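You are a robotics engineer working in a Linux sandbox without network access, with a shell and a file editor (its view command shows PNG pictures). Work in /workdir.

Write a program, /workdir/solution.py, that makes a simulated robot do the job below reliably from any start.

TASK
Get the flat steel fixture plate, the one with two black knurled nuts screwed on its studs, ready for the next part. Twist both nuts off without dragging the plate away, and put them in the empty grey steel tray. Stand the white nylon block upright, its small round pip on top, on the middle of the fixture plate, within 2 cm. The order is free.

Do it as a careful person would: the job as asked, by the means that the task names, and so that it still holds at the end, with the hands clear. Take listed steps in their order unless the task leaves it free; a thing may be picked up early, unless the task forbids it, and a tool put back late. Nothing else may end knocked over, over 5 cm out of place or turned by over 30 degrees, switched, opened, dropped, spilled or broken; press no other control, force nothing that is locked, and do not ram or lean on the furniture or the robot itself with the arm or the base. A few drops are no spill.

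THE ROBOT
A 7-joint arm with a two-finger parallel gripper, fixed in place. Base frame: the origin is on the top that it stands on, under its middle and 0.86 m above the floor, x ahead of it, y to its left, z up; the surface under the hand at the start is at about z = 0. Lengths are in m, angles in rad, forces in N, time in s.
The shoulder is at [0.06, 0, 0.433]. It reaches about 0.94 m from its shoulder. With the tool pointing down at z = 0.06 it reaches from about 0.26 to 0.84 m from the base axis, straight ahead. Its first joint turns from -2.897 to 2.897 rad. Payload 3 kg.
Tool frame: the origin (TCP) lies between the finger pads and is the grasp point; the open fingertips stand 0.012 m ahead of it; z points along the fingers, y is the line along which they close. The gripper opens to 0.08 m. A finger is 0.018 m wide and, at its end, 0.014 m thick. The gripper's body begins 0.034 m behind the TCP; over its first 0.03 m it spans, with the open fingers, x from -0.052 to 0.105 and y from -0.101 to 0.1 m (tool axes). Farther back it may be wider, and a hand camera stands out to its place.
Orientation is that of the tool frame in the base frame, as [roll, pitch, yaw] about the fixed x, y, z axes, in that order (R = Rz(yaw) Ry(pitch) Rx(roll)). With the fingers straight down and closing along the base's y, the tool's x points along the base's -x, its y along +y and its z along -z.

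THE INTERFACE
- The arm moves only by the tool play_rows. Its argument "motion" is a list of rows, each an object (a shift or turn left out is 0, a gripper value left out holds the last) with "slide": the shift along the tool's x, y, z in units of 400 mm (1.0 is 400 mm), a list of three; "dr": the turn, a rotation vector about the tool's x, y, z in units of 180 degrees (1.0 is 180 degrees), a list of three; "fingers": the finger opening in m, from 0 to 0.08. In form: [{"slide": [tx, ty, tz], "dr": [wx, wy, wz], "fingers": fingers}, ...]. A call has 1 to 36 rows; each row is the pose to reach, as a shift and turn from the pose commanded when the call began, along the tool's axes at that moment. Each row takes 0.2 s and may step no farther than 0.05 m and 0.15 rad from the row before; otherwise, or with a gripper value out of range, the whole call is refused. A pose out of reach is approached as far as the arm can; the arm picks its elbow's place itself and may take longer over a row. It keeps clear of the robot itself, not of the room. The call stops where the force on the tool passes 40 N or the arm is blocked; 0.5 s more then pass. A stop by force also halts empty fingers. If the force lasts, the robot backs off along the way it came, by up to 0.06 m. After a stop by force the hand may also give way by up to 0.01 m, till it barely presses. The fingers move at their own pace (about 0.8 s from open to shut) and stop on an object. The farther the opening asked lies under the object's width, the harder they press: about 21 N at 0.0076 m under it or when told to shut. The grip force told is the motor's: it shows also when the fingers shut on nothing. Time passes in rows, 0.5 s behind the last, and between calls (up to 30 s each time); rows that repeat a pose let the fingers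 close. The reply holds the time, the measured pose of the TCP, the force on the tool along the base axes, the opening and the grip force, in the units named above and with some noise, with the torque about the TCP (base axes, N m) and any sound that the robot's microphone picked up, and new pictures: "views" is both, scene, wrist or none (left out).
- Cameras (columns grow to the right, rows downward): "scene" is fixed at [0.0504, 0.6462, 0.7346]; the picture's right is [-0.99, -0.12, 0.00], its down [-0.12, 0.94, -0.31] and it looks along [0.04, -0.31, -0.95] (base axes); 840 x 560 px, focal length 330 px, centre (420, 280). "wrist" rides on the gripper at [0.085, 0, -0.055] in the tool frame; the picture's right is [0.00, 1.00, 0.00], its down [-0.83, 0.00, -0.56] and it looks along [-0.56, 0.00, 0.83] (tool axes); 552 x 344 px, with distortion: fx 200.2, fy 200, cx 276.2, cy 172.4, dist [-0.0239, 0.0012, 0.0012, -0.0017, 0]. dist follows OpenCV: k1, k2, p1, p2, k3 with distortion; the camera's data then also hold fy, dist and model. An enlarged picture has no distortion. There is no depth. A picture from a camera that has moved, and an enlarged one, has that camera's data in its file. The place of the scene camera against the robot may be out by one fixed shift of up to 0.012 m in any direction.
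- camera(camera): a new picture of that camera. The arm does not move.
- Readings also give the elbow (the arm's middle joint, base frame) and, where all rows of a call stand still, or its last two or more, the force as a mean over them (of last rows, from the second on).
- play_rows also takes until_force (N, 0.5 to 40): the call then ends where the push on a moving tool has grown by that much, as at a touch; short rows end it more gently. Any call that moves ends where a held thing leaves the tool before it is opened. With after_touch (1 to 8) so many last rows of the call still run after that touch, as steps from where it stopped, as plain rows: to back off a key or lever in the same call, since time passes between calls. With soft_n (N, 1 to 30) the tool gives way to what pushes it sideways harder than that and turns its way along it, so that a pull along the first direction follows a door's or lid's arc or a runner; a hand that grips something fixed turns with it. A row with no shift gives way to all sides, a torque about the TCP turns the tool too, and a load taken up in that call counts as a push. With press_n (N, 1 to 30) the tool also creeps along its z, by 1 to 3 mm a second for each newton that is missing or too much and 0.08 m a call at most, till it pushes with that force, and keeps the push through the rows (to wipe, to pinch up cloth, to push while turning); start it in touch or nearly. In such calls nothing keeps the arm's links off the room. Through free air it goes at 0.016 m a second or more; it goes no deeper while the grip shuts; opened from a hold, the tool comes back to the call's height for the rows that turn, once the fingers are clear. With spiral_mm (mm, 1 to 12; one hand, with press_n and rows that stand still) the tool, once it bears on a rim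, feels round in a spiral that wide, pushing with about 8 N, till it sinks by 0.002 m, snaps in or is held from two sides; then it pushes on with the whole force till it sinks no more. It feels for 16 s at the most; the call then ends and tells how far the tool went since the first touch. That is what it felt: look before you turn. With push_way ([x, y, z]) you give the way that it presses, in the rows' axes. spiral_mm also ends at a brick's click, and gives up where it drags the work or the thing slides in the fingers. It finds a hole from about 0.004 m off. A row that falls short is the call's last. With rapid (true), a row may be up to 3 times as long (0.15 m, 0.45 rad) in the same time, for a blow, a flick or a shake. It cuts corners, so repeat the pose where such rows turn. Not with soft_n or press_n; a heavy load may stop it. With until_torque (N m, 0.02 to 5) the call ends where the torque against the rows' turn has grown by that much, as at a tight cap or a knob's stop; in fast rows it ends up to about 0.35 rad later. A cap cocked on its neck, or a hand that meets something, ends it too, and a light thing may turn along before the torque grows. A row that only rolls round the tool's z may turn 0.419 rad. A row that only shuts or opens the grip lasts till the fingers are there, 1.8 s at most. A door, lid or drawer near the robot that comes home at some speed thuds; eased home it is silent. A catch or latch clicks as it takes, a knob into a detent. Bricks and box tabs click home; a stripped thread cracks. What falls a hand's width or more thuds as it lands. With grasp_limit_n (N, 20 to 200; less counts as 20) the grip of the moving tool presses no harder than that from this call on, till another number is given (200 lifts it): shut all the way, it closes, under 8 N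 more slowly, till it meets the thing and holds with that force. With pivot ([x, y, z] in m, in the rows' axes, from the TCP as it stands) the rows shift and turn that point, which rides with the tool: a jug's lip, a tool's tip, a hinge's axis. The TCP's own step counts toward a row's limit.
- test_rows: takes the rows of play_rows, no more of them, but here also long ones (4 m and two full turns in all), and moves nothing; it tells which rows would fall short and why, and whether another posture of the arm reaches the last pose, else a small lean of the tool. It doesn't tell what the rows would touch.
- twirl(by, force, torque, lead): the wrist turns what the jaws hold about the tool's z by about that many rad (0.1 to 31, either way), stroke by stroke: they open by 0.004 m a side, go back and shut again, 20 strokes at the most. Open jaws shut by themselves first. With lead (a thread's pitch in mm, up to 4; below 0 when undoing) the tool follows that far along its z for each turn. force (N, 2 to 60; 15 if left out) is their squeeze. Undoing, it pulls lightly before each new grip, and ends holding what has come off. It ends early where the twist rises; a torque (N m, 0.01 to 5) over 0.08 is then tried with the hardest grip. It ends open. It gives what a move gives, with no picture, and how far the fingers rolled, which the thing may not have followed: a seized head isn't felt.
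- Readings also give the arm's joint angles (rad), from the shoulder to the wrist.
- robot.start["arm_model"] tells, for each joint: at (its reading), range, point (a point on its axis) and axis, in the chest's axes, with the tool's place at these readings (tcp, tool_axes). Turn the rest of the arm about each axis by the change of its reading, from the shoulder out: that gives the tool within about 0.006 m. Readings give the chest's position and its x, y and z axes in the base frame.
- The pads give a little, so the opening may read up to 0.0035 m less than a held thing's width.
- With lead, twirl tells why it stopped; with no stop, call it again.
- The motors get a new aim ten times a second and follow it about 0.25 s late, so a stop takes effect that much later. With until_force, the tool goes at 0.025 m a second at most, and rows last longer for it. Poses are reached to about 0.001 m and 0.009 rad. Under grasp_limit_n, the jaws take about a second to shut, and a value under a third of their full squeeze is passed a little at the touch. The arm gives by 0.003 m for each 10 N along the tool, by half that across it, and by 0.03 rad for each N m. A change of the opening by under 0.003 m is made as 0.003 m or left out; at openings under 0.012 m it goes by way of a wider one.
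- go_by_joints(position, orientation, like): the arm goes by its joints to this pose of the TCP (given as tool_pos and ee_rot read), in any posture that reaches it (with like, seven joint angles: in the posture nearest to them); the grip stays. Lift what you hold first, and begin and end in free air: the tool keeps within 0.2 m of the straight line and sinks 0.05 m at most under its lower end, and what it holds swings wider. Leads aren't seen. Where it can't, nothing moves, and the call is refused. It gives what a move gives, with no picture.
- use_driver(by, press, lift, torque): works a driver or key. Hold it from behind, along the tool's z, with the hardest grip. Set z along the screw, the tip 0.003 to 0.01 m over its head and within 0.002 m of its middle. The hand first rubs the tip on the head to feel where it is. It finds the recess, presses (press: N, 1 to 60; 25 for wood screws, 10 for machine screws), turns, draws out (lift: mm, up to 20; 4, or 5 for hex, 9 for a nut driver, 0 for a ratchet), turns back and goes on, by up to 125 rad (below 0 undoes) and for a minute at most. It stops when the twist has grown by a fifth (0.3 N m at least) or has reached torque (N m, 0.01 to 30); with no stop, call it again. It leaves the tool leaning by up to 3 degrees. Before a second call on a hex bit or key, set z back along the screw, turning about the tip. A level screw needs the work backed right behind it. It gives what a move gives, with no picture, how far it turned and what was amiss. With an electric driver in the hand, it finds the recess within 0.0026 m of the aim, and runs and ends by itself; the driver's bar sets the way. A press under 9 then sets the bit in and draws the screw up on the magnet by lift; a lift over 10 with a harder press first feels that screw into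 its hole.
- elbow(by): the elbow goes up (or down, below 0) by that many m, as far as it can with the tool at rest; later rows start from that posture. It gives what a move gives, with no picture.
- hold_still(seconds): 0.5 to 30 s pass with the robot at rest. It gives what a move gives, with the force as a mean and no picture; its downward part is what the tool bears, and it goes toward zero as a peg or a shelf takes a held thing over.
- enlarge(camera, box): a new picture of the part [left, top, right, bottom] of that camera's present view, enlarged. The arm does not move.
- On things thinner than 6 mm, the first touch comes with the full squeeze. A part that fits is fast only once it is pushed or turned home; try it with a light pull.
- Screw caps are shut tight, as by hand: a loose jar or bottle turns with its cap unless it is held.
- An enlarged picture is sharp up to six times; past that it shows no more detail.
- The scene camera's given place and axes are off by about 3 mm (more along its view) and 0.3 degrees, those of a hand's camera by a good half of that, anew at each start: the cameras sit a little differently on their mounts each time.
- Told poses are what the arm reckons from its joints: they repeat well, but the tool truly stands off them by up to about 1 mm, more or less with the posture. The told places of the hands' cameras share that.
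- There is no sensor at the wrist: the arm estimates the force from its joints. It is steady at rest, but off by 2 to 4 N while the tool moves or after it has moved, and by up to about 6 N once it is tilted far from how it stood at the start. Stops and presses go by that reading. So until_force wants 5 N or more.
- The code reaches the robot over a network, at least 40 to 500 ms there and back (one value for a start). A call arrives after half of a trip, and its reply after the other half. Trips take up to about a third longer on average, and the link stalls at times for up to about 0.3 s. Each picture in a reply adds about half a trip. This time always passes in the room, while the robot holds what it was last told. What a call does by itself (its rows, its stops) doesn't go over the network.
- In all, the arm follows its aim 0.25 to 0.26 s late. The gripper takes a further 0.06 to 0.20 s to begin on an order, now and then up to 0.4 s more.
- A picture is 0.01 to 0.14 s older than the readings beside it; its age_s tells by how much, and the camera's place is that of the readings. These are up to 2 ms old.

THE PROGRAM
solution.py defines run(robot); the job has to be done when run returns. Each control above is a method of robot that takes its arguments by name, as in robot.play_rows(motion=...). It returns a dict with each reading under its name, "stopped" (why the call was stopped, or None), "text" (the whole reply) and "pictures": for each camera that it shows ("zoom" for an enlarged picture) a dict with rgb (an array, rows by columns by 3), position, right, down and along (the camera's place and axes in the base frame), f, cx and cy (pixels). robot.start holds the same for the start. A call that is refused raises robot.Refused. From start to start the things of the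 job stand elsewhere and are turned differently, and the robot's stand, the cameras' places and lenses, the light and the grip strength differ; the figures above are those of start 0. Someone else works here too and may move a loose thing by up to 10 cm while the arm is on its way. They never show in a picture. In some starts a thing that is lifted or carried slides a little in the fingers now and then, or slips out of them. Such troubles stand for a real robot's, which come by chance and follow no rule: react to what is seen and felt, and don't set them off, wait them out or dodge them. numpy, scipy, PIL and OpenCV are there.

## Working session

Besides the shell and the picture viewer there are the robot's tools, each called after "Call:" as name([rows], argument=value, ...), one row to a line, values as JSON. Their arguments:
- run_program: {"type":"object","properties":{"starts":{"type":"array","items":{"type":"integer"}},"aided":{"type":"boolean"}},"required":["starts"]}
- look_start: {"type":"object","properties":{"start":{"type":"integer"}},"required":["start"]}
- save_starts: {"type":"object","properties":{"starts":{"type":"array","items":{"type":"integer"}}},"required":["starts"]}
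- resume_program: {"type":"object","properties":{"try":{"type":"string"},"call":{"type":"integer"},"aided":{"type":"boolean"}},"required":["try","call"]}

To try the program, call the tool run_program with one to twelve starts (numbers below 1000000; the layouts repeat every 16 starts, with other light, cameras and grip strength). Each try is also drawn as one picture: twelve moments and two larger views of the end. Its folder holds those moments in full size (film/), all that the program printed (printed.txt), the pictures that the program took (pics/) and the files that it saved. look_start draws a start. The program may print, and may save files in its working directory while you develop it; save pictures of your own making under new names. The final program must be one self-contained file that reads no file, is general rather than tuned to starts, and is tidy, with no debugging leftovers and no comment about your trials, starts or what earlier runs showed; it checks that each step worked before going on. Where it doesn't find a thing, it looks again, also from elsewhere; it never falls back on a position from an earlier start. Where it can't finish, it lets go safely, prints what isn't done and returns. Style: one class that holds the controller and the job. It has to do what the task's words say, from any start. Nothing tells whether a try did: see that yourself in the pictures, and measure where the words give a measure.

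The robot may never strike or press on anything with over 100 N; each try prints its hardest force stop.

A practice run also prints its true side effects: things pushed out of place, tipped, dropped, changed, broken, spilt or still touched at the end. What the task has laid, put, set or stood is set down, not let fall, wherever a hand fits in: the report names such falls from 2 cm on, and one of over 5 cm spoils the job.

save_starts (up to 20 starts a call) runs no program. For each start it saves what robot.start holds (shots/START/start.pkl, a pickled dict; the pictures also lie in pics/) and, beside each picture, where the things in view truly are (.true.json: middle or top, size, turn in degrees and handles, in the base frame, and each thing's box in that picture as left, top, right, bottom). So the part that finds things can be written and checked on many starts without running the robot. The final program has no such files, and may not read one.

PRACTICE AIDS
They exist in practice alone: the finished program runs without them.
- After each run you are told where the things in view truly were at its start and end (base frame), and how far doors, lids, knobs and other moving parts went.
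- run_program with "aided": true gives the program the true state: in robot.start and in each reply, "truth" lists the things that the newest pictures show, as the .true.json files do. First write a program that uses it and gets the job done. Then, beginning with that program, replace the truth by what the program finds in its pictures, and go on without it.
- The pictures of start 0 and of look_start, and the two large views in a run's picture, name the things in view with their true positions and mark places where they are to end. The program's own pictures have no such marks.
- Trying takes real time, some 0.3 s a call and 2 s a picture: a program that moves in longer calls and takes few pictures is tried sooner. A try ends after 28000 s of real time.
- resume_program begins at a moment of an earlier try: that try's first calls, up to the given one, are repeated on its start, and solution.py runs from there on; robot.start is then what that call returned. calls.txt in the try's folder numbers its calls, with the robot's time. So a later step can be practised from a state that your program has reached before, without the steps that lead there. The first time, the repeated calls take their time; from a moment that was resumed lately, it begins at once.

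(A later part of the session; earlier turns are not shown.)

View /workdir/runs/020_start299/film.png

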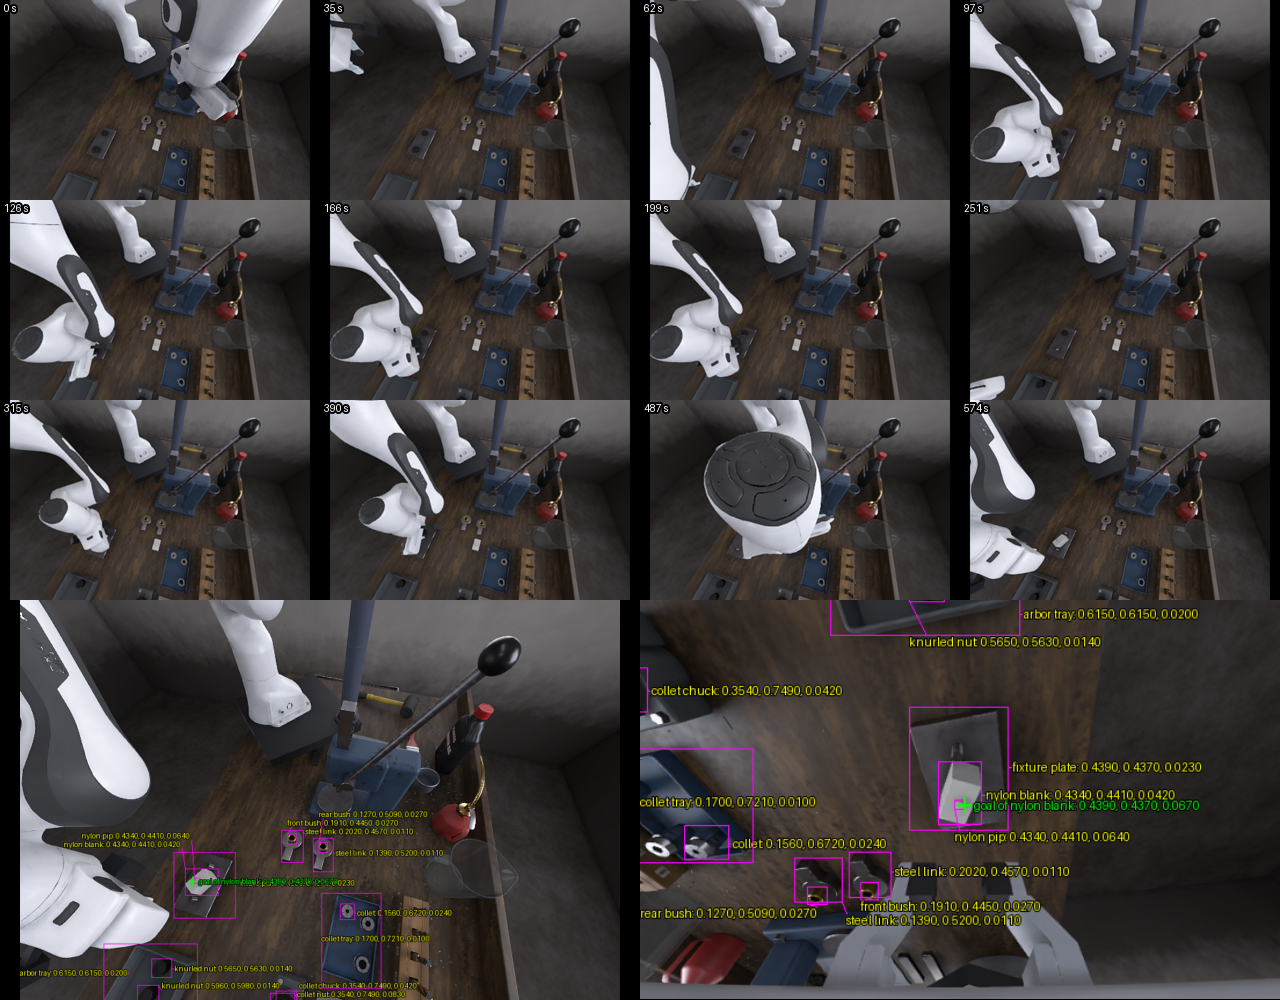

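```bash
cd /workdir/runs; ls 020_start299 | grep -v "^v[0-9]"; cat 020_start299/printed.txt; grep -H -B3 "^ *! .*slipped" */log.txt | grep "STOP" | cut -c1-170
```

```text
calls.txt
film
film.png
fits.pkl
log.txt
pics
printed.txt
solution.py
Setback: the nylon block slipped out of the fingers.
Done: both nuts lie in the tray and the block stands on the middle of the plate.
013_start219/log.txt-     STOP 614.2 [0.2766, 0.5433, 0.0898, 0.7836, -0.001] w 0.0 F [-1.2, 0.2, -0.2] stopped in row 4: the held thing left the tool; the commanded pose
013_start219/log.txt-     STOP 708.0 [0.2692, 0.6067, 0.089, 2.5116, -0.002] w 0.0263 F [0.0, 0.4, 0.4] stopped in row 3: the held thing left the tool; the commanded pose
016_start215/log.txt-    STOP 479.8 [0.4835, 0.6876, 0.097, 3.9604, 0.594] w 0.0 F [4.5, 0.9, 1.8] stopped in row 4: the held thing left the tool; the commanded pose is n
016_start219/log.txt-    STOP 432.3 [0.4461, 0.4489, 0.095, 1.9113, 0.068] w 0.0 F [0.7, 0.9, 0.8] stopped in row 5: the held thing left the tool; the commanded pose is n
017_start240/log.txt-    STOP 172.1 [0.4932, 0.4933, 0.0857, 3.0106, 0.002] w 0.0 F [-0.1, -0.7, 0.8] stopped in row 15: the held thing left the tool; the commanded pose 
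017_start241/log.txt-    STOP 417.8 [0.3192, 0.5323, 0.0894, 0.7786, 0.0] w 0.0 F [-0.6, -0.1, -0.3] stopped in row 3: the held thing left the tool; the commanded pose is
017_start243/log.txt-    STOP 368.5 [0.4476, 0.4504, 0.0856, 2.4106, -0.002] w 0.0 F [1.1, -0.7, -0.9] stopped in row 9: the held thing left the tool; the commanded pose 
017_start243/log.txt-    STOP 596.5 [0.416, 0.6032, 0.0891, 3.9096, 0.0] w 0.0 F [-0.1, 0.2, -1.5] stopped in row 3: the held thing left the tool; the commanded pose is n
017_start243/log.txt-    STOP 680.0 [0.4165, 0.5967, 0.0902, 3.7896, 0.0] w 0.0 F [-1.9, 1.4, -0.1] stopped in row 3: the held thing left the tool; the commanded pose is 
017_start252/log.txt-    STOP 186.6 [0.517, 0.5165, 0.0897, 1.7457, 0.052] w 0.0 F [-1.7, 0.6, 0.6] stopped in row 4: the held thing left the tool; the commanded pose is 
019_start287/log.txt-    STOP 519.9 [0.4188, -0.0021, 0.0896, -0.0056, 0.004] w 0.0 F [0.4, 1.1, -0.1] stopped in row 13: the held thing left the tool; the commanded pose
020_start299/log.txt-    STOP 520.5 [0.4401, 0.4361, 0.0823, 0.8116, -0.002] w 0.0 F [-1.0, -1.4, -0.4] stopped in row 4: the held thing left the tool; the commanded pose
```

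```bash
cd /workdir; cp dev/main.py dev/main_020.py; cp dev/main.py solution.py; python -m pyflakes solution.py 2>&1 | head; grep -n "open(\|pickle\|truth\|print(" solution.py; wc -l solution.py
```

```text
python3.13: No module named pyflakes
880:            print(f'Setback: {trouble}.')
894:        print(f"Not done: {'; '.join(undone)}." if undone else
899 solution.py
```

Call:
run_program(starts=[5000,5001,5002,5003,5004,5005,5006,5007,5008,5009,5010,5011])

```text
start 5000: the program ran to its end; ended at 569 s after 237 calls; force stops 0; side effects: none; picture: runs/021_start5000/film.png
truly, at the start (base frame, m): fixture plate middle [0.438, 0.438, 0.023], turned 45.0 degrees; arbor tray top [0.615, 0.615, 0.004], turned 45.0 degrees; nylon blank middle [0.248, 0.667, 0.022], turned 45.0 degrees; knurled nut middle [0.41, 0.41, 0.038], turned 45.0 degrees; knurled nut middle [0.467, 0.467, 0.038], turned 45.0 degrees; front bush middle [0.191, 0.445, 0.027], slid to 0.0 (shut 0.0, open 0.016); steel link middle [0.202, 0.457, 0.011], turned 45.0 degrees; press ram middle [0.021, 0.403, 0.243], slid to 0.0 (shut 0.0, open 0.06); rear bush middle [0.127, 0.509, 0.027], slid to 0.0 (shut 0.0, open 0.016); steel link middle [0.139, 0.52, 0.011], turned 45.0 degrees; press lever middle [0.005, 0.493, 0.326], turned to 0.0 degrees (shut 0.0, open 150.0); nylon pip middle [0.248, 0.667, 0.044], slid to -0.0 (shut 0.0, open 0.005)
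truly, at the end (base frame, m): fixture plate middle [0.437, 0.437, 0.023], turned 45.0 degrees; arbor tray top [0.615, 0.615, 0.004], turned 45.0 degrees; nylon blank middle [0.436, 0.437, 0.042], turned -46.0 degrees; nylon pip middle [0.436, 0.437, 0.064], slid to 0.0 (shut 0.0, open 0.005); front bush middle [0.191, 0.445, 0.027], slid to 0.0 (shut 0.0, open 0.016); steel link middle [0.202, 0.457, 0.011], turned 45.0 degrees; knurled nut middle [0.565, 0.564, 0.014], turned -162.0 degrees; knurled nut middle [0.6, 0.587, 0.014], turned -162.0 degrees; collet nut middle [0.354, 0.749, 0.083], turned 45.0 degrees; rear bush middle [0.127, 0.509, 0.027], slid to 0.0 (shut 0.0, open 0.016); collet middle [0.354, 0.749, 0.072], turned 65.0 degrees; steel link middle [0.139, 0.52, 0.011], turned 45.0 degrees; arbor tray middle [0.615, 0.615, 0.02], turned 45.0 degrees; collet chuck middle [0.354, 0.749, 0.042], turned 45.0 degrees; collet middle [0.156, 0.672, 0.024], turned 45.0 degrees; press ram middle [0.021, 0.403, 0.243], slid to 0.0 (shut 0.0, open 0.06)
truly, parts that move: front bush slides from 0 (shut) to 16 (open) mm: 0 at the start, 0 to 0 on the way, 0 at the end; press ram slides from 0 (shut) to 60 (open) mm: 0 at the start, 0 to 0 on the way, 0 at the end; rear bush slides from 0 (shut) to 16 (open) mm: 0 at the start, 0 to 0 on the way, 0 at the end; press lever turns from 0 (shut) to 150 (open) degrees: 0 at the start, 0 to 0 on the way, 0 at the end; nylon pip slides from 0 (shut) to 5 (open) mm: -0 at the start, -0 to -0 on the way, 0 at the end; aluminium pip slides from 0 (shut) to 5 (open) mm: -0 at the start, -0 to -0 on the way, -0 at the end; brass pip slides from 0 (shut) to 5 (open) mm: 0 at the start, 0 to 0 on the way, 0 at the end
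Done: both nuts lie in the tray and the block stands on the middle of the plate.

start 5001: the program ran to its end; ended at 608 s after 289 calls; force stops 0; side effects: none; picture: runs/021_start5001/film.png
truly, at the start (base frame, m): fixture plate middle [0.403, 0.403, 0.023], turned 45.0 degrees; arbor tray top [0.58, 0.58, 0.004], turned 45.0 degrees; nylon blank middle [0.531, 0.404, 0.022], turned 45.0 degrees; knurled nut middle [0.375, 0.375, 0.038], turned 45.0 degrees; knurled nut middle [0.431, 0.431, 0.038], turned 45.0 degrees; front bush middle [0.156, 0.41, 0.027], slid to 0.0 (shut 0.0, open 0.016); steel link middle [0.167, 0.421, 0.011], turned 45.0 degrees; press ram middle [-0.014, 0.368, 0.243], slid to 0.0 (shut 0.0, open 0.06); rear bush middle [0.092, 0.474, 0.027], slid to 0.0 (shut 0.0, open 0.016); steel link middle [0.103, 0.485, 0.011], turned 45.0 degrees; press lever middle [-0.031, 0.458, 0.326], turned to 0.0 degrees (shut 0.0, open 150.0); collet nut middle [0.318, 0.714, 0.083], turned 45.0 degrees; collet middle [0.318, 0.714, 0.072], turned 65.0 degrees; collet middle [0.12, 0.636, 0.024], turned 45.0 degrees; collet chuck middle [0.318, 0.714, 0.042], turned 45.0 degrees; arbor tray middle [0.58, 0.58, 0.02], turned 45.0 degrees
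truly, at the end (base frame, m): fixture plate middle [0.403, 0.404, 0.023], turned 45.0 degrees; arbor tray top [0.58, 0.58, 0.004], turned 45.0 degrees; nylon blank middle [0.403, 0.404, 0.042], turned 135.0 degrees; nylon pip middle [0.403, 0.404, 0.064], slid to 0.0 (shut 0.0, open 0.005); front bush middle [0.156, 0.41, 0.027], slid to 0.0 (shut 0.0, open 0.016); steel link middle [0.167, 0.421, 0.011], turned 45.0 degrees; knurled nut middle [0.528, 0.529, 0.014], turned -162.0 degrees; knurled nut middle [0.565, 0.553, 0.014], turned 124.0 degrees; collet nut middle [0.318, 0.714, 0.083], turned 45.0 degrees; collet middle [0.318, 0.714, 0.072], turned 65.0 degrees; rear bush middle [0.092, 0.474, 0.027], slid to 0.0 (shut 0.0, open 0.016); steel link middle [0.103, 0.485, 0.011], turned 45.0 degrees; arbor tray middle [0.58, 0.58, 0.02], turned 45.0 degrees; collet chuck middle [0.318, 0.714, 0.042], turned 45.0 degrees; collet middle [0.12, 0.636, 0.024], turned 45.0 degrees; press ram middle [-0.014, 0.368, 0.243], slid to 0.0 (shut 0.0, open 0.06)
truly, parts that move: front bush slides from 0 (shut) to 16 (open) mm: 0 at the start, 0 to 0 on the way, 0 at the end; press ram slides from 0 (shut) to 60 (open) mm: 0 at the start, 0 to 0 on the way, 0 at the end; rear bush slides from 0 (shut) to 16 (open) mm: 0 at the start, 0 to 0 on the way, 0 at the end; press lever turns from 0 (shut) to 150 (open) degrees: 0 at the start, 0 to 0 on the way, 0 at the end; nylon pip slides from 0 (shut) to 5 (open) mm: -0 at the start, -0 to -0 on the way, 0 at the end; aluminium pip slides from 0 (shut) to 5 (open) mm: -0 at the start, -0 to -0 on the way, -0 at the end; brass pip slides from 0 (shut) to 5 (open) mm: 0 at the start, 0 to 0 on the way, 0 at the end; middle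 bench drawer slides from 0 (shut) to 360 (open) mm: 0 at the start, 0 to 0 on the way, 0 at the end
Setback: the nylon block is no longer where it was.
Done: both nuts lie in the tray and the block stands on the middle of the plate.

start 5002: the program ran to its end; ended at 531 s after 243 calls; force stops 0; side effects: none; picture: runs/021_start5002/film.png
truly, at the start (base frame, m): fixture plate middle [0.474, 0.474, 0.023], turned 45.0 degrees; arbor tray top [0.651, 0.65, 0.004], turned 45.0 degrees; nylon blank middle [0.328, 0.597, 0.022], turned 45.0 degrees; knurled nut middle [0.446, 0.445, 0.038], turned 45.0 degrees; knurled nut middle [0.502, 0.502, 0.038], turned 45.0 degrees
truly, at the end (base frame, m): fixture plate middle [0.473, 0.473, 0.023], turned 46.0 degrees; arbor tray top [0.651, 0.65, 0.004], turned 45.0 degrees; nylon blank middle [0.474, 0.472, 0.042], turned 47.0 degrees; nylon pip middle [0.474, 0.472, 0.064], slid to 0.0 (shut 0.0, open 0.005); front bush middle [0.226, 0.481, 0.027], slid to 0.0 (shut 0.0, open 0.016); steel link middle [0.238, 0.492, 0.011], turned 45.0 degrees; knurled nut middle [0.608, 0.597, 0.014], turned -86.0 degrees; knurled nut middle [0.618, 0.641, 0.014], turned -159.0 degrees; collet nut middle [0.389, 0.785, 0.083], turned 45.0 degrees; collet middle [0.389, 0.785, 0.072], turned 65.0 degrees; rear bush middle [0.163, 0.544, 0.027], slid to 0.0 (shut 0.0, open 0.016); steel link middle [0.174, 0.556, 0.011], turned 45.0 degrees; arbor tray middle [0.651, 0.65, 0.02], turned 45.0 degrees; collet chuck middle [0.389, 0.785, 0.042], turned 45.0 degrees; collet middle [0.191, 0.707, 0.024], turned 45.0 degrees; collet tray middle [0.205, 0.757, 0.01], turned 45.0 degrees
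truly, parts that move: front bush slides from 0 (shut) to 16 (open) mm: 0 at the start, 0 to 0 on the way, 0 at the end; nylon pip slides from 0 (shut) to 5 (open) mm: -0 at the start, -0 to -0 on the way, 0 at the end; rear bush slides from 0 (shut) to 16 (open) mm: 0 at the start, 0 to 0 on the way, 0 at the end; aluminium pip slides from 0 (shut) to 5 (open) mm: -0 at the start, -0 to -0 on the way, -0 at the end; brass pip slides from 0 (shut) to 5 (open) mm: 0 at the start, 0 to 0 on the way, 0 at the end
Done: both nuts lie in the tray and the block stands on the middle of the plate.

start 5003: the program ran to its end; ended at 525 s after 255 calls; force stops 0; side effects: none; picture: runs/021_start5003/film.png
truly, at the start (base frame, m): fixture plate middle [0.438, 0.438, 0.023], turned 45.0 degrees; arbor tray top [0.615, 0.615, 0.004], turned 45.0 degrees; nylon blank middle [0.203, 0.59, 0.022], turned 45.0 degrees; press ram middle [0.021, 0.403, 0.243], slid to 0.0 (shut 0.0, open 0.06); knurled nut middle [0.41, 0.41, 0.038], turned 45.0 degrees; press lever middle [0.005, 0.493, 0.326], turned to 0.0 degrees (shut 0.0, open 150.0); front bush middle [0.191, 0.445, 0.027], slid to 0.0 (shut 0.0, open 0.016); steel link middle [0.202, 0.457, 0.011], turned 45.0 degrees; knurled nut middle [0.467, 0.467, 0.038], turned 45.0 degrees; nylon pip middle [0.203, 0.59, 0.044], slid to -0.0 (shut 0.0, open 0.005); rear bush middle [0.127, 0.509, 0.027], slid to 0.0 (shut 0.0, open 0.016); steel link middle [0.139, 0.52, 0.011], turned 45.0 degrees; collet middle [0.156, 0.672, 0.024], turned 45.0 degrees; collet nut middle [0.354, 0.749, 0.083], turned 45.0 degrees; collet middle [0.354, 0.749, 0.072], turned 65.0 degrees
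truly, at the end (base frame, m): fixture plate middle [0.437, 0.437, 0.023], turned 46.0 degrees; arbor tray top [0.615, 0.615, 0.004], turned 45.0 degrees; nylon blank middle [0.438, 0.437, 0.042], turned 46.0 degrees; nylon pip middle [0.438, 0.437, 0.064], slid to 0.0 (shut 0.0, open 0.005); front bush middle [0.191, 0.445, 0.027], slid to 0.0 (shut 0.0, open 0.016); steel link middle [0.202, 0.457, 0.011], turned 45.0 degrees; knurled nut middle [0.566, 0.565, 0.014], turned -79.0 degrees; knurled nut middle [0.6, 0.602, 0.014], turned 125.0 degrees; collet nut middle [0.354, 0.749, 0.083], turned 45.0 degrees; collet middle [0.354, 0.749, 0.072], turned 65.0 degrees; rear bush middle [0.127, 0.509, 0.027], slid to 0.0 (shut 0.0, open 0.016); steel link middle [0.139, 0.52, 0.011], turned 45.0 degrees; arbor tray middle [0.615, 0.615, 0.02], turned 45.0 degrees; collet chuck middle [0.354, 0.749, 0.042], turned 45.0 degrees; collet middle [0.156, 0.672, 0.024], turned 45.0 degrees; press ram middle [0.021, 0.403, 0.243], slid to 0.0 (shut 0.0, open 0.06)
truly, parts that move: press ram slides from 0 (shut) to 60 (open) mm: 0 at the start, 0 to 0 on the way, 0 at the end; press lever turns from 0 (shut) to 150 (open) degrees: 0 at the start, 0 to 0 on the way, 0 at the end; front bush slides from 0 (shut) to 16 (open) mm: 0 at the start, 0 to 0 on the way, 0 at the end; nylon pip slides from 0 (shut) to 5 (open) mm: -0 at the start, -0 to -0 on the way, 0 at the end; rear bush slides from 0 (shut) to 16 (open) mm: 0 at the start, 0 to 0 on the way, 0 at the end; aluminium pip slides from 0 (shut) to 5 (open) mm: -0 at the start, -0 to -0 on the way, -0 at the end; brass pip slides from 0 (shut) to 5 (open) mm: 0 at the start, 0 to 0 on the way, 0 at the end
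Done: both nuts lie in the tray and the block stands on the middle of the plate.

start 5004: the program ran to its end; ended at 530 s after 242 calls; force stops 0; side effects: none; picture: runs/021_start5004/film.png
truly, at the start (base frame, m): fixture plate middle [0.474, 0.474, 0.023], turned 45.0 degrees; arbor tray top [0.651, 0.65, 0.004], turned 45.0 degrees; nylon blank middle [0.427, 0.6, 0.022], turned 45.0 degrees; press lever middle [0.04, 0.529, 0.326], turned to 0.0 degrees (shut 0.0, open 150.0); press ram middle [0.057, 0.438, 0.243], slid to 0.0 (shut 0.0, open 0.06); rear bush middle [0.163, 0.544, 0.027], slid to 0.0 (shut 0.0, open 0.016); front bush middle [0.226, 0.481, 0.027], slid to 0.0 (shut 0.0, open 0.016); steel link middle [0.174, 0.556, 0.011], turned 45.0 degrees; steel link middle [0.238, 0.492, 0.011], turned 45.0 degrees; dull burr middle [-0.007, 0.303, 0.006], slid to 0.0 (shut 0.0, open 0.003); bright burr middle [0.035, 0.261, 0.006], slid to -0.0 (shut 0.0, open 0.003); collet middle [0.191, 0.707, 0.024], turned 45.0 degrees; end mill middle [0.05, 0.785, 0.055], turned 45.0 degrees; collet middle [0.164, 0.751, 0.024], turned 85.0 degrees; measuring jug middle [-0.074, 0.76, 0.073], turned -45.0 degrees; steel flat middle [-0.064, 0.248, 0.006], turned 45.0 degrees
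truly, at the end (base frame, m): fixture plate middle [0.472, 0.472, 0.023], turned 45.0 degrees; arbor tray top [0.651, 0.651, 0.004], turned 45.0 degrees; nylon blank middle [0.473, 0.471, 0.042], turned 45.0 degrees; nylon pip middle [0.473, 0.471, 0.064], slid to 0.0 (shut 0.0, open 0.005); front bush middle [0.226, 0.481, 0.027], slid to 0.0 (shut 0.0, open 0.016); steel link middle [0.238, 0.492, 0.011], turned 45.0 degrees; knurled nut middle [0.61, 0.6, 0.014], turned 172.0 degrees; knurled nut middle [0.629, 0.641, 0.014], turned -161.0 degrees; rear bush middle [0.163, 0.544, 0.027], slid to 0.0 (shut 0.0, open 0.016); steel link middle [0.174, 0.556, 0.011], turned 45.0 degrees; arbor tray middle [0.651, 0.651, 0.02], turned 45.0 degrees; collet middle [0.191, 0.707, 0.024], turned 45.0 degrees; middle bench drawer middle [0.509, 0.552, -0.15], slid to 0.0 (shut 0.0, open 0.36); press ram middle [0.057, 0.438, 0.243], slid to 0.0 (shut 0.0, open 0.06); collet tray middle [0.205, 0.757, 0.01], turned 45.0 degrees; collet middle [0.164, 0.751, 0.024], turned 85.0 degrees
truly, parts that move: press lever turns from 0 (shut) to 150 (open) degrees: 0 at the start, 0 to 0 on the way, 0 at the end; press ram slides from 0 (shut) to 60 (open) mm: 0 at the start, 0 to 0 on the way, 0 at the end; rear bush slides from 0 (shut) to 16 (open) mm: 0 at the start, 0 to 0 on the way, 0 at the end; front bush slides from 0 (shut) to 16 (open) mm: 0 at the start, 0 to 0 on the way, 0 at the end; dull burr slides from 0 (shut) to 3 (open) mm: 0 at the start, 0 to 0 on the way, 0 at the end; bright burr slides from 0 (shut) to 3 (open) mm: -0 at the start, -0 to -0 on the way, -0 at the end; nylon pip slides from 0 (shut) to 5 (open) mm: -0 at the start, -0 to -0 on the way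, 0 at the end; middle bench drawer slides from 0 (shut) to 360 (open) mm: 0 at the start, 0 to 0 on the way, 0 at the end
Done: both nuts lie in the tray and the block stands on the middle of the plate.

start 5005: the program ran to its end; ended at 528 s after 249 calls; force stops 0; side effects: none; picture: runs/021_start5005/film.png
truly, at the start (base frame, m): fixture plate middle [0.438, 0.438, 0.023], turned 45.0 degrees; arbor tray top [0.615, 0.615, 0.004], turned 45.0 degrees; nylon blank middle [0.334, 0.603, 0.022], turned 45.0 degrees; front bush middle [0.191, 0.445, 0.027], slid to 0.0 (shut 0.0, open 0.016); steel link middle [0.202, 0.457, 0.011], turned 45.0 degrees; nylon pip middle [0.334, 0.603, 0.044], slid to -0.0 (shut 0.0, open 0.005); rear bush middle [0.127, 0.509, 0.027], slid to 0.0 (shut 0.0, open 0.016); press ram middle [0.021, 0.403, 0.243], slid to 0.0 (shut 0.0, open 0.06); steel link middle [0.139, 0.52, 0.011], turned 45.0 degrees; knurled nut middle [0.41, 0.41, 0.038], turned 45.0 degrees; press lever middle [0.005, 0.493, 0.326], turned to 0.0 degrees (shut 0.0, open 150.0); knurled nut middle [0.467, 0.467, 0.038], turned 45.0 degrees; collet middle [0.156, 0.672, 0.024], turned 45.0 degrees; collet nut middle [0.354, 0.75, 0.083], turned 45.0 degrees; collet middle [0.354, 0.75, 0.072], turned 65.0 degrees; collet middle [0.129, 0.716, 0.024], turned 85.0 degrees
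truly, at the end (base frame, m): fixture plate middle [0.441, 0.44, 0.023], turned 47.0 degrees; arbor tray top [0.615, 0.615, 0.004], turned 45.0 degrees; nylon blank middle [0.442, 0.44, 0.042], turned 47.0 degrees; nylon pip middle [0.442, 0.44, 0.064], slid to 0.0 (shut 0.0, open 0.005); knurled nut middle [0.563, 0.562, 0.014], turned 157.0 degrees; front bush middle [0.191, 0.445, 0.027], slid to 0.0 (shut 0.0, open 0.016); steel link middle [0.202, 0.457, 0.011], turned 45.0 degrees; knurled nut middle [0.584, 0.594, 0.014], turned -109.0 degrees; collet nut middle [0.354, 0.75, 0.083], turned 45.0 degrees; rear bush middle [0.127, 0.509, 0.027], slid to 0.0 (shut 0.0, open 0.016); steel link middle [0.139, 0.52, 0.011], turned 45.0 degrees; arbor tray middle [0.615, 0.615, 0.02], turned 45.0 degrees; collet chuck middle [0.354, 0.75, 0.042], turned 45.0 degrees; collet middle [0.156, 0.672, 0.024], turned 45.0 degrees; press ram middle [0.021, 0.403, 0.243], slid to 0.0 (shut 0.0, open 0.06); collet tray middle [0.17, 0.721, 0.01], turned 45.0 degrees
truly, parts that move: front bush slides from 0 (shut) to 16 (open) mm: 0 at the start, 0 to 0 on the way, 0 at the end; nylon pip slides from 0 (shut) to 5 (open) mm: -0 at the start, -0 to -0 on the way, 0 at the end; rear bush slides from 0 (shut) to 16 (open) mm: 0 at the start, 0 to 0 on the way, 0 at the end; press ram slides from 0 (shut) to 60 (open) mm: 0 at the start, 0 to 0 on the way, 0 at the end; press lever turns from 0 (shut) to 150 (open) degrees: 0 at the start, 0 to 0 on the way, 0 at the end; aluminium pip slides from 0 (shut) to 5 (open) mm: -0 at the start, -0 to -0 on the way, -0 at the end; brass pip slides from 0 (shut) to 5 (open) mm: 0 at the start, 0 to 0 on the way, 0 at the end
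Done: both nuts lie in the tray and the block stands on the middle of the plate.

start 5006: the program ran to its end; ended at 487 s after 240 calls; force stops 0; side effects: none; picture: runs/021_start5006/film.png
truly, at the start (base frame, m): fixture plate middle [0.403, 0.403, 0.023], turned 45.0 degrees; arbor tray top [0.58, 0.58, 0.004], turned 45.0 degrees; nylon blank middle [0.309, 0.562, 0.022], turned 45.0 degrees; knurled nut middle [0.375, 0.375, 0.038], turned 45.0 degrees; knurled nut middle [0.431, 0.431, 0.038], turned 45.0 degrees
truly, at the end (base frame, m): fixture plate middle [0.403, 0.403, 0.023], turned 45.0 degrees; arbor tray top [0.58, 0.58, 0.004], turned 45.0 degrees; nylon blank middle [0.403, 0.402, 0.042], turned 46.0 degrees; nylon pip middle [0.403, 0.402, 0.064], slid to 0.0 (shut 0.0, open 0.005); front bush middle [0.156, 0.41, 0.027], slid to 0.0 (shut 0.0, open 0.016); steel link middle [0.167, 0.421, 0.011], turned 45.0 degrees; knurled nut middle [0.529, 0.528, 0.014], turned -162.0 degrees; knurled nut middle [0.56, 0.56, 0.014], turned -163.0 degrees; collet nut middle [0.318, 0.714, 0.083], turned 45.0 degrees; collet middle [0.318, 0.714, 0.072], turned 65.0 degrees; rear bush middle [0.092, 0.474, 0.027], slid to 0.0 (shut 0.0, open 0.016); steel link middle [0.103, 0.485, 0.011], turned 45.0 degrees; arbor tray middle [0.58, 0.58, 0.02], turned 45.0 degrees; collet chuck middle [0.318, 0.714, 0.042], turned 45.0 degrees; collet middle [0.12, 0.636, 0.024], turned 45.0 degrees; press ram middle [-0.014, 0.368, 0.243], slid to 0.0 (shut 0.0, open 0.06)
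truly, parts that move: front bush slides from 0 (shut) to 16 (open) mm: 0 at the start, 0 to 0 on the way, 0 at the end; middle bench drawer slides from 0 (shut) to 360 (open) mm: 0 at the start, 0 to 0 on the way, 0 at the end; rear bush slides from 0 (shut) to 16 (open) mm: 0 at the start, 0 to 0 on the way, 0 at the end; aluminium pip slides from 0 (shut) to 5 (open) mm: -0 at the start, -0 to -0 on the way, -0 at the end; nylon pip slides from 0 (shut) to 5 (open) mm: -0 at the start, -0 to -0 on the way, 0 at the end; press ram slides from 0 (shut) to 60 (open) mm: 0 at the start, 0 to 0 on the way, 0 at the end; press lever turns from 0 (shut) to 150 (open) degrees: 0 at the start, 0 to 0 on the way, 0 at the end; brass pip slides from 0 (shut) to 5 (open) mm: 0 at the start, 0 to 0 on the way, 0 at the end
Done: both nuts lie in the tray and the block stands on the middle of the plate.

start 5007: the program ran to its end; ended at 551 s after 259 calls; force stops 0; side effects: none; picture: runs/021_start5007/film.png
truly, at the start (base frame, m): fixture plate middle [0.42, 0.0, 0.023], turned 0.0 degrees; arbor tray top [0.67, 0.0, 0.004], turned 0.0 degrees; nylon blank middle [0.696, 0.234, 0.022], turned 0.0 degrees; knurled nut middle [0.38, 0.0, 0.038], turned 0.0 degrees; knurled nut middle [0.46, 0.0, 0.038], turned 0.0 degrees; arbor tray middle [0.67, 0.0, 0.02], turned 0.0 degrees
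truly, at the end (base frame, m): fixture plate middle [0.418, 0.001, 0.023], turned 0.0 degrees; arbor tray top [0.67, 0.0, 0.004], turned 0.0 degrees; nylon blank middle [0.418, 0.001, 0.042], turned -180.0 degrees; nylon pip middle [0.418, 0.001, 0.064], slid to 0.0 (shut 0.0, open 0.005); front bush middle [0.25, 0.18, 0.027], slid to 0.0 (shut 0.0, open 0.016); steel link middle [0.266, 0.18, 0.011], turned 0.0 degrees; knurled nut middle [0.601, 0.0, 0.014], turned -122.0 degrees; knurled nut middle [0.641, 0.008, 0.014], turned 153.0 degrees; collet nut middle [0.58, 0.28, 0.083], turned 0.0 degrees; collet middle [0.58, 0.28, 0.072], turned 20.0 degrees; rear bush middle [0.25, 0.27, 0.027], slid to 0.0 (shut 0.0, open 0.016); steel link middle [0.266, 0.27, 0.011], turned 0.0 degrees; arbor tray middle [0.67, 0.0, 0.02], turned 0.0 degrees; collet chuck middle [0.58, 0.28, 0.042], turned 0.0 degrees; collet middle [0.385, 0.365, 0.024], turned 0.0 degrees; press ram middle [0.1, 0.27, 0.243], slid to 0.0 (shut 0.0, open 0.06)
truly, parts that move: press lever turns from 0 (shut) to 150 (open) degrees: 0 at the start, 0 to 0 on the way, 0 at the end; press ram slides from 0 (shut) to 60 (open) mm: 0 at the start, 0 to 0 on the way, 0 at the end; front bush slides from 0 (shut) to 16 (open) mm: 0 at the start, 0 to 0 on the way, 0 at the end; rear bush slides from 0 (shut) to 16 (open) mm: 0 at the start, 0 to 0 on the way, 0 at the end; middle bench drawer slides from 0 (shut) to 360 (open) mm: 0 at the start, 0 to 0 on the way, 0 at the end; nylon pip slides from 0 (shut) to 5 (open) mm: -0 at the start, -0 to -0 on the way, 0 at the end; aluminium pip slides from 0 (shut) to 5 (open) mm: -0 at the start, -0 to -0 on the way, -0 at the end; brass pip slides from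 0 (shut) to 5 (open) mm: 0 at the start, 0 to 0 on the way, 0 at the end
Done: both nuts lie in the tray and the block stands on the middle of the plate.

start 5008: the program ran to its end; ended at 3775 s after 1965 calls; force stops 0; side effects: blank tipped; picture: runs/021_start5008/film.png
truly, at the start (base frame, m): fixture plate middle [0.403, 0.403, 0.023], turned 45.0 degrees; arbor tray top [0.58, 0.58, 0.004], turned 45.0 degrees; nylon blank middle [0.387, 0.699, 0.022], turned 45.0 degrees; knurled nut middle [0.375, 0.375, 0.038], turned 45.0 degrees; knurled nut middle [0.431, 0.431, 0.038], turned 45.0 degrees
truly, at the end (base frame, m): fixture plate middle [0.401, 0.401, 0.023], turned 45.0 degrees; arbor tray top [0.58, 0.58, 0.004], turned 45.0 degrees; nylon blank middle [0.403, 0.706, 0.026], turned 45.0 degrees; collet nut middle [0.318, 0.714, 0.083], turned 45.0 degrees; collet middle [0.318, 0.714, 0.072], turned 65.0 degrees; collet chuck middle [0.318, 0.714, 0.042], turned 45.0 degrees; aluminium pip middle [0.541, 0.746, 0.044], slid to -0.0 (shut 0.0, open 0.005); parallel bar middle [0.244, 0.81, 0.004], turned 137.0 degrees; parallel bar middle [0.216, 0.781, 0.004], turned 135.0 degrees; aluminium blank middle [0.541, 0.746, 0.022], turned 45.0 degrees; collet middle [0.147, 0.733, 0.024], turned 105.0 degrees; collet tray middle [0.134, 0.686, 0.01], turned 45.0 degrees; knurled nut middle [0.53, 0.529, 0.014], turned -162.0 degrees; knurled nut middle [0.563, 0.561, 0.014], turned -123.0 degrees; arbor tray middle [0.58, 0.58, 0.02], turned 45.0 degrees; brass pip middle [0.608, 0.806, 0.044], slid to 0.0 (shut 0.0, open 0.005)
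truly, parts that move: front bush slides from 0 (shut) to 16 (open) mm: 0 at the start, 0 to 0 on the way, 0 at the end; middle bench drawer slides from 0 (shut) to 360 (open) mm: 0 at the start, 0 to 0 on the way, 0 at the end; rear bush slides from 0 (shut) to 16 (open) mm: 0 at the start, 0 to 0 on the way, 0 at the end; press ram slides from 0 (shut) to 60 (open) mm: 0 at the start, 0 to 0 on the way, 0 at the end; press lever turns from 0 (shut) to 150 (open) degrees: 0 at the start, 0 to 0 on the way, 0 at the end; aluminium pip slides from 0 (shut) to 5 (open) mm: -0 at the start, -0 to -0 on the way, -0 at the end; brass pip slides from 0 (shut) to 5 (open) mm: 0 at the start, 0 to 0 on the way, 0 at the end; nylon pip slides from 0 (shut) to 5 (open) mm: -0 at the start, -0 to -0 on the way, 0 at the end
Setback: the nylon block slipped out of the fingers.
Setback: the nylon block slipped out of the fingers.
Setback: the block does not show clearly.
Setback: the block does not show clearly.
Setback: the block does not show clearly.
Setback: the block does not show clearly.
Setback: the block does not show clearly.
Setback: the block does not show clearly.
Setback: the block does not show clearly.
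Setback: the block does not show clearly.
Setback: the block does not show clearly.
Setback: the block does not show clearly.
Setback: the block does not show clearly.
Setback: the block does not show clearly.
Setback: the block does not show clearly.
Setback: the block does not show clearly.
Setback: the block does not show clearly.
Setback: the block does not show clearly.
Setback: the block does not show clearly.
Setback: the block does not show clearly.
Setback: the block does not show clearly.
Setback: the block does not show clearly.
Setback: the block does not show clearly.
Setback: the block does not show clearly.
Setback: the block does not show clearly.
Setback: the block does not show clearly.
Setback: the block does not show clearly.
Setback: the block does not show clearly.
Setback: the block does not show clearly.
Setback: the block does not show clearly.
Not done: the block does not stand on the middle of the plate.

start 5009: the program ran to its end; ended at 498 s after 236 calls; force stops 0; side effects: none; picture: runs/021_start5009/film.png
truly, at the start (base frame, m): fixture plate middle [0.438, 0.438, 0.023], turned 45.0 degrees; arbor tray top [0.615, 0.615, 0.004], turned 45.0 degrees; nylon blank middle [0.263, 0.58, 0.022], turned 45.0 degrees; knurled nut middle [0.41, 0.41, 0.038], turned 45.0 degrees; knurled nut middle [0.467, 0.467, 0.038], turned 45.0 degrees; front bush middle [0.191, 0.445, 0.027], slid to 0.0 (shut 0.0, open 0.016); steel link middle [0.202, 0.457, 0.011], turned 45.0 degrees; nylon pip middle [0.263, 0.58, 0.044], slid to -0.0 (shut 0.0, open 0.005); rear bush middle [0.127, 0.509, 0.027], slid to 0.0 (shut 0.0, open 0.016); press lever middle [0.005, 0.493, 0.326], turned to 0.0 degrees (shut 0.0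, open 150.0); steel link middle [0.139, 0.52, 0.011], turned 45.0 degrees
truly, at the end (base frame, m): fixture plate middle [0.437, 0.438, 0.023], turned 45.0 degrees; arbor tray top [0.615, 0.615, 0.004], turned 45.0 degrees; nylon blank middle [0.437, 0.438, 0.042], turned 45.0 degrees; nylon pip middle [0.437, 0.438, 0.064], slid to 0.0 (shut 0.0, open 0.005); front bush middle [0.191, 0.445, 0.027], slid to 0.0 (shut 0.0, open 0.016); steel link middle [0.202, 0.457, 0.011], turned 45.0 degrees; knurled nut middle [0.565, 0.564, 0.014], turned -162.0 degrees; knurled nut middle [0.599, 0.59, 0.014], turned -161.0 degrees; collet nut middle [0.354, 0.75, 0.083], turned 45.0 degrees; rear bush middle [0.127, 0.509, 0.027], slid to 0.0 (shut 0.0, open 0.016); steel link middle [0.139, 0.52, 0.011], turned 45.0 degrees; arbor tray middle [0.615, 0.615, 0.02], turned 45.0 degrees; collet chuck middle [0.354, 0.75, 0.042], turned 45.0 degrees; collet middle [0.156, 0.672, 0.024], turned 45.0 degrees; middle bench drawer middle [0.474, 0.516, -0.15], slid to 0.0 (shut 0.0, open 0.36); collet tray middle [0.17, 0.721, 0.01], turned 45.0 degrees
truly, parts that move: front bush slides from 0 (shut) to 16 (open) mm: 0 at the start, 0 to 0 on the way, 0 at the end; nylon pip slides from 0 (shut) to 5 (open) mm: -0 at the start, -0 to -0 on the way, 0 at the end; rear bush slides from 0 (shut) to 16 (open) mm: 0 at the start, 0 to 0 on the way, 0 at the end; press lever turns from 0 (shut) to 150 (open) degrees: 0 at the start, 0 to 0 on the way, 0 at the end; middle bench drawer slides from 0 (shut) to 360 (open) mm: 0 at the start, 0 to 0 on the way, 0 at the end; aluminium pip slides from 0 (shut) to 5 (open) mm: -0 at the start, -0 to -0 on the way, -0 at the end; brass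 pip slides from 0 (shut) to 5 (open) mm: 0 at the start, 0 to 0 on the way, 0 at the end; right bench drawer slides from 0 (shut) to 360 (open) mm: 0 at the start, 0 to 0 on the way, 0 at the end
Done: both nuts lie in the tray and the block stands on the middle of the plate.

start 5010: the program ran to its end; ended at 567 s after 283 calls; force stops 0; side effects: none; picture: runs/021_start5010/film.png
truly, at the start (base frame, m): fixture plate middle [0.403, 0.403, 0.023], turned 45.0 degrees; arbor tray top [0.58, 0.58, 0.004], turned 45.0 degrees; nylon blank middle [0.363, 0.496, 0.022], turned 45.0 degrees; knurled nut middle [0.375, 0.375, 0.038], turned 45.0 degrees; knurled nut middle [0.431, 0.431, 0.038], turned 45.0 degrees; nylon pip middle [0.363, 0.496, 0.044], slid to -0.0 (shut 0.0, open 0.005)
truly, at the end (base frame, m): fixture plate middle [0.402, 0.4, 0.023], turned 45.0 degrees; arbor tray top [0.58, 0.58, 0.004], turned 45.0 degrees; nylon blank middle [0.402, 0.401, 0.042], turned 45.0 degrees; nylon pip middle [0.402, 0.401, 0.064], slid to 0.0 (shut 0.0, open 0.005); front bush middle [0.156, 0.41, 0.027], slid to 0.0 (shut 0.0, open 0.016); steel link middle [0.167, 0.421, 0.011], turned 45.0 degrees; knurled nut middle [0.528, 0.529, 0.014], turned 178.0 degrees; knurled nut middle [0.552, 0.563, 0.014], turned 105.0 degrees; steel link middle [0.103, 0.485, 0.011], turned 45.0 degrees; arbor tray middle [0.58, 0.58, 0.02], turned 45.0 degrees; press ram middle [-0.014, 0.368, 0.243], slid to 0.0 (shut 0.0, open 0.06); aluminium pip middle [0.541, 0.746, 0.044], slid to -0.0 (shut 0.0, open 0.005); press lever middle [-0.031, 0.458, 0.326], turned to 0.0 degrees (shut 0.0, open 150.0); aluminium blank middle [0.541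, 0.746, 0.022], turned 45.0 degrees
truly, parts that move: nylon pip slides from 0 (shut) to 5 (open) mm: -0 at the start, -0 to -0 on the way, 0 at the end; front bush slides from 0 (shut) to 16 (open) mm: 0 at the start, 0 to 0 on the way, 0 at the end; aluminium pip slides from 0 (shut) to 5 (open) mm: -0 at the start, -0 to -0 on the way, -0 at the end; press ram slides from 0 (shut) to 60 (open) mm: 0 at the start, 0 to 0 on the way, 0 at the end; press lever turns from 0 (shut) to 150 (open) degrees: 0 at the start, 0 to 0 on the way, 0 at the end; rear bush slides from 0 (shut) to 16 (open) mm: 0 at the start, 0 to 0 on the way, 0 at the end; brass pip slides from 0 (shut) to 5 (open) mm: 0 at the start, 0 to 0 on the way, 0 at the end; bright burr slides from 0 (shut) to 3 (open) mm: -0 at the start, -0 to -0 on the way, -0 at the end
Setback: the nylon block is no longer where it was.
Done: both nuts lie in the tray and the block stands on the middle of the plate.

start 5011: the program ran to its end; ended at 492 s after 240 calls; force stops 0; side effects: none; picture: runs/021_start5011/film.png
truly, at the start (base frame, m): fixture plate middle [0.403, 0.403, 0.023], turned 45.0 degrees; arbor tray top [0.58, 0.58, 0.004], turned 45.0 degrees; nylon blank middle [0.414, 0.604, 0.022], turned 45.0 degrees; knurled nut middle [0.375, 0.375, 0.038], turned 45.0 degrees; knurled nut middle [0.431, 0.431, 0.038], turned 45.0 degrees
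truly, at the end (base frame, m): fixture plate middle [0.402, 0.4, 0.023], turned 45.0 degrees; arbor tray top [0.58, 0.58, 0.004], turned 45.0 degrees; nylon blank middle [0.403, 0.4, 0.042], turned 45.0 degrees; nylon pip middle [0.403, 0.4, 0.064], slid to 0.0 (shut 0.0, open 0.005); front bush middle [0.156, 0.41, 0.027], slid to 0.0 (shut 0.0, open 0.016); steel link middle [0.167, 0.421, 0.011], turned 45.0 degrees; knurled nut middle [0.53, 0.529, 0.014], turned -162.0 degrees; knurled nut middle [0.568, 0.555, 0.014], turned -162.0 degrees; collet nut middle [0.318, 0.714, 0.083], turned 45.0 degrees; collet middle [0.318, 0.714, 0.072], turned 65.0 degrees; rear bush middle [0.092, 0.474, 0.027], slid to 0.0 (shut 0.0, open 0.016); steel link middle [0.103, 0.485, 0.011], turned 45.0 degrees; arbor tray middle [0.58, 0.58, 0.02], turned 45.0 degrees; collet middle [0.12, 0.636, 0.024], turned 45.0 degrees; press ram middle [-0.014, 0.368, 0.243], slid to 0.0 (shut 0.0, open 0.06); collet tray middle [0.134, 0.686, 0.01], turned 45.0 degrees
truly, parts that move: front bush slides from 0 (shut) to 16 (open) mm: 0 at the start, 0 to 0 on the way, 0 at the end; nylon pip slides from 0 (shut) to 5 (open) mm: -0 at the start, -0 to -0 on the way, 0 at the end; middle bench drawer slides from 0 (shut) to 360 (open) mm: 0 at the start, 0 to 0 on the way, 0 at the end; rear bush slides from 0 (shut) to 16 (open) mm: 0 at the start, 0 to 0 on the way, 0 at the end; aluminium pip slides from 0 (shut) to 5 (open) mm: -0 at the start, -0 to -0 on the way, -0 at the end; press ram slides from 0 (shut) to 60 (open) mm: 0 at the start, 0 to 0 on the way, 0 at the end; press lever turns from 0 (shut) to 150 (open) degrees: 0 at the start, 0 to 0 on the way, 0 at the end; brass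 pip slides from 0 (shut) to 5 (open) mm: 0 at the start, 0 to 0 on the way, 0 at the end
Done: both nuts lie in the tray and the block stands on the middle of the plate.
```

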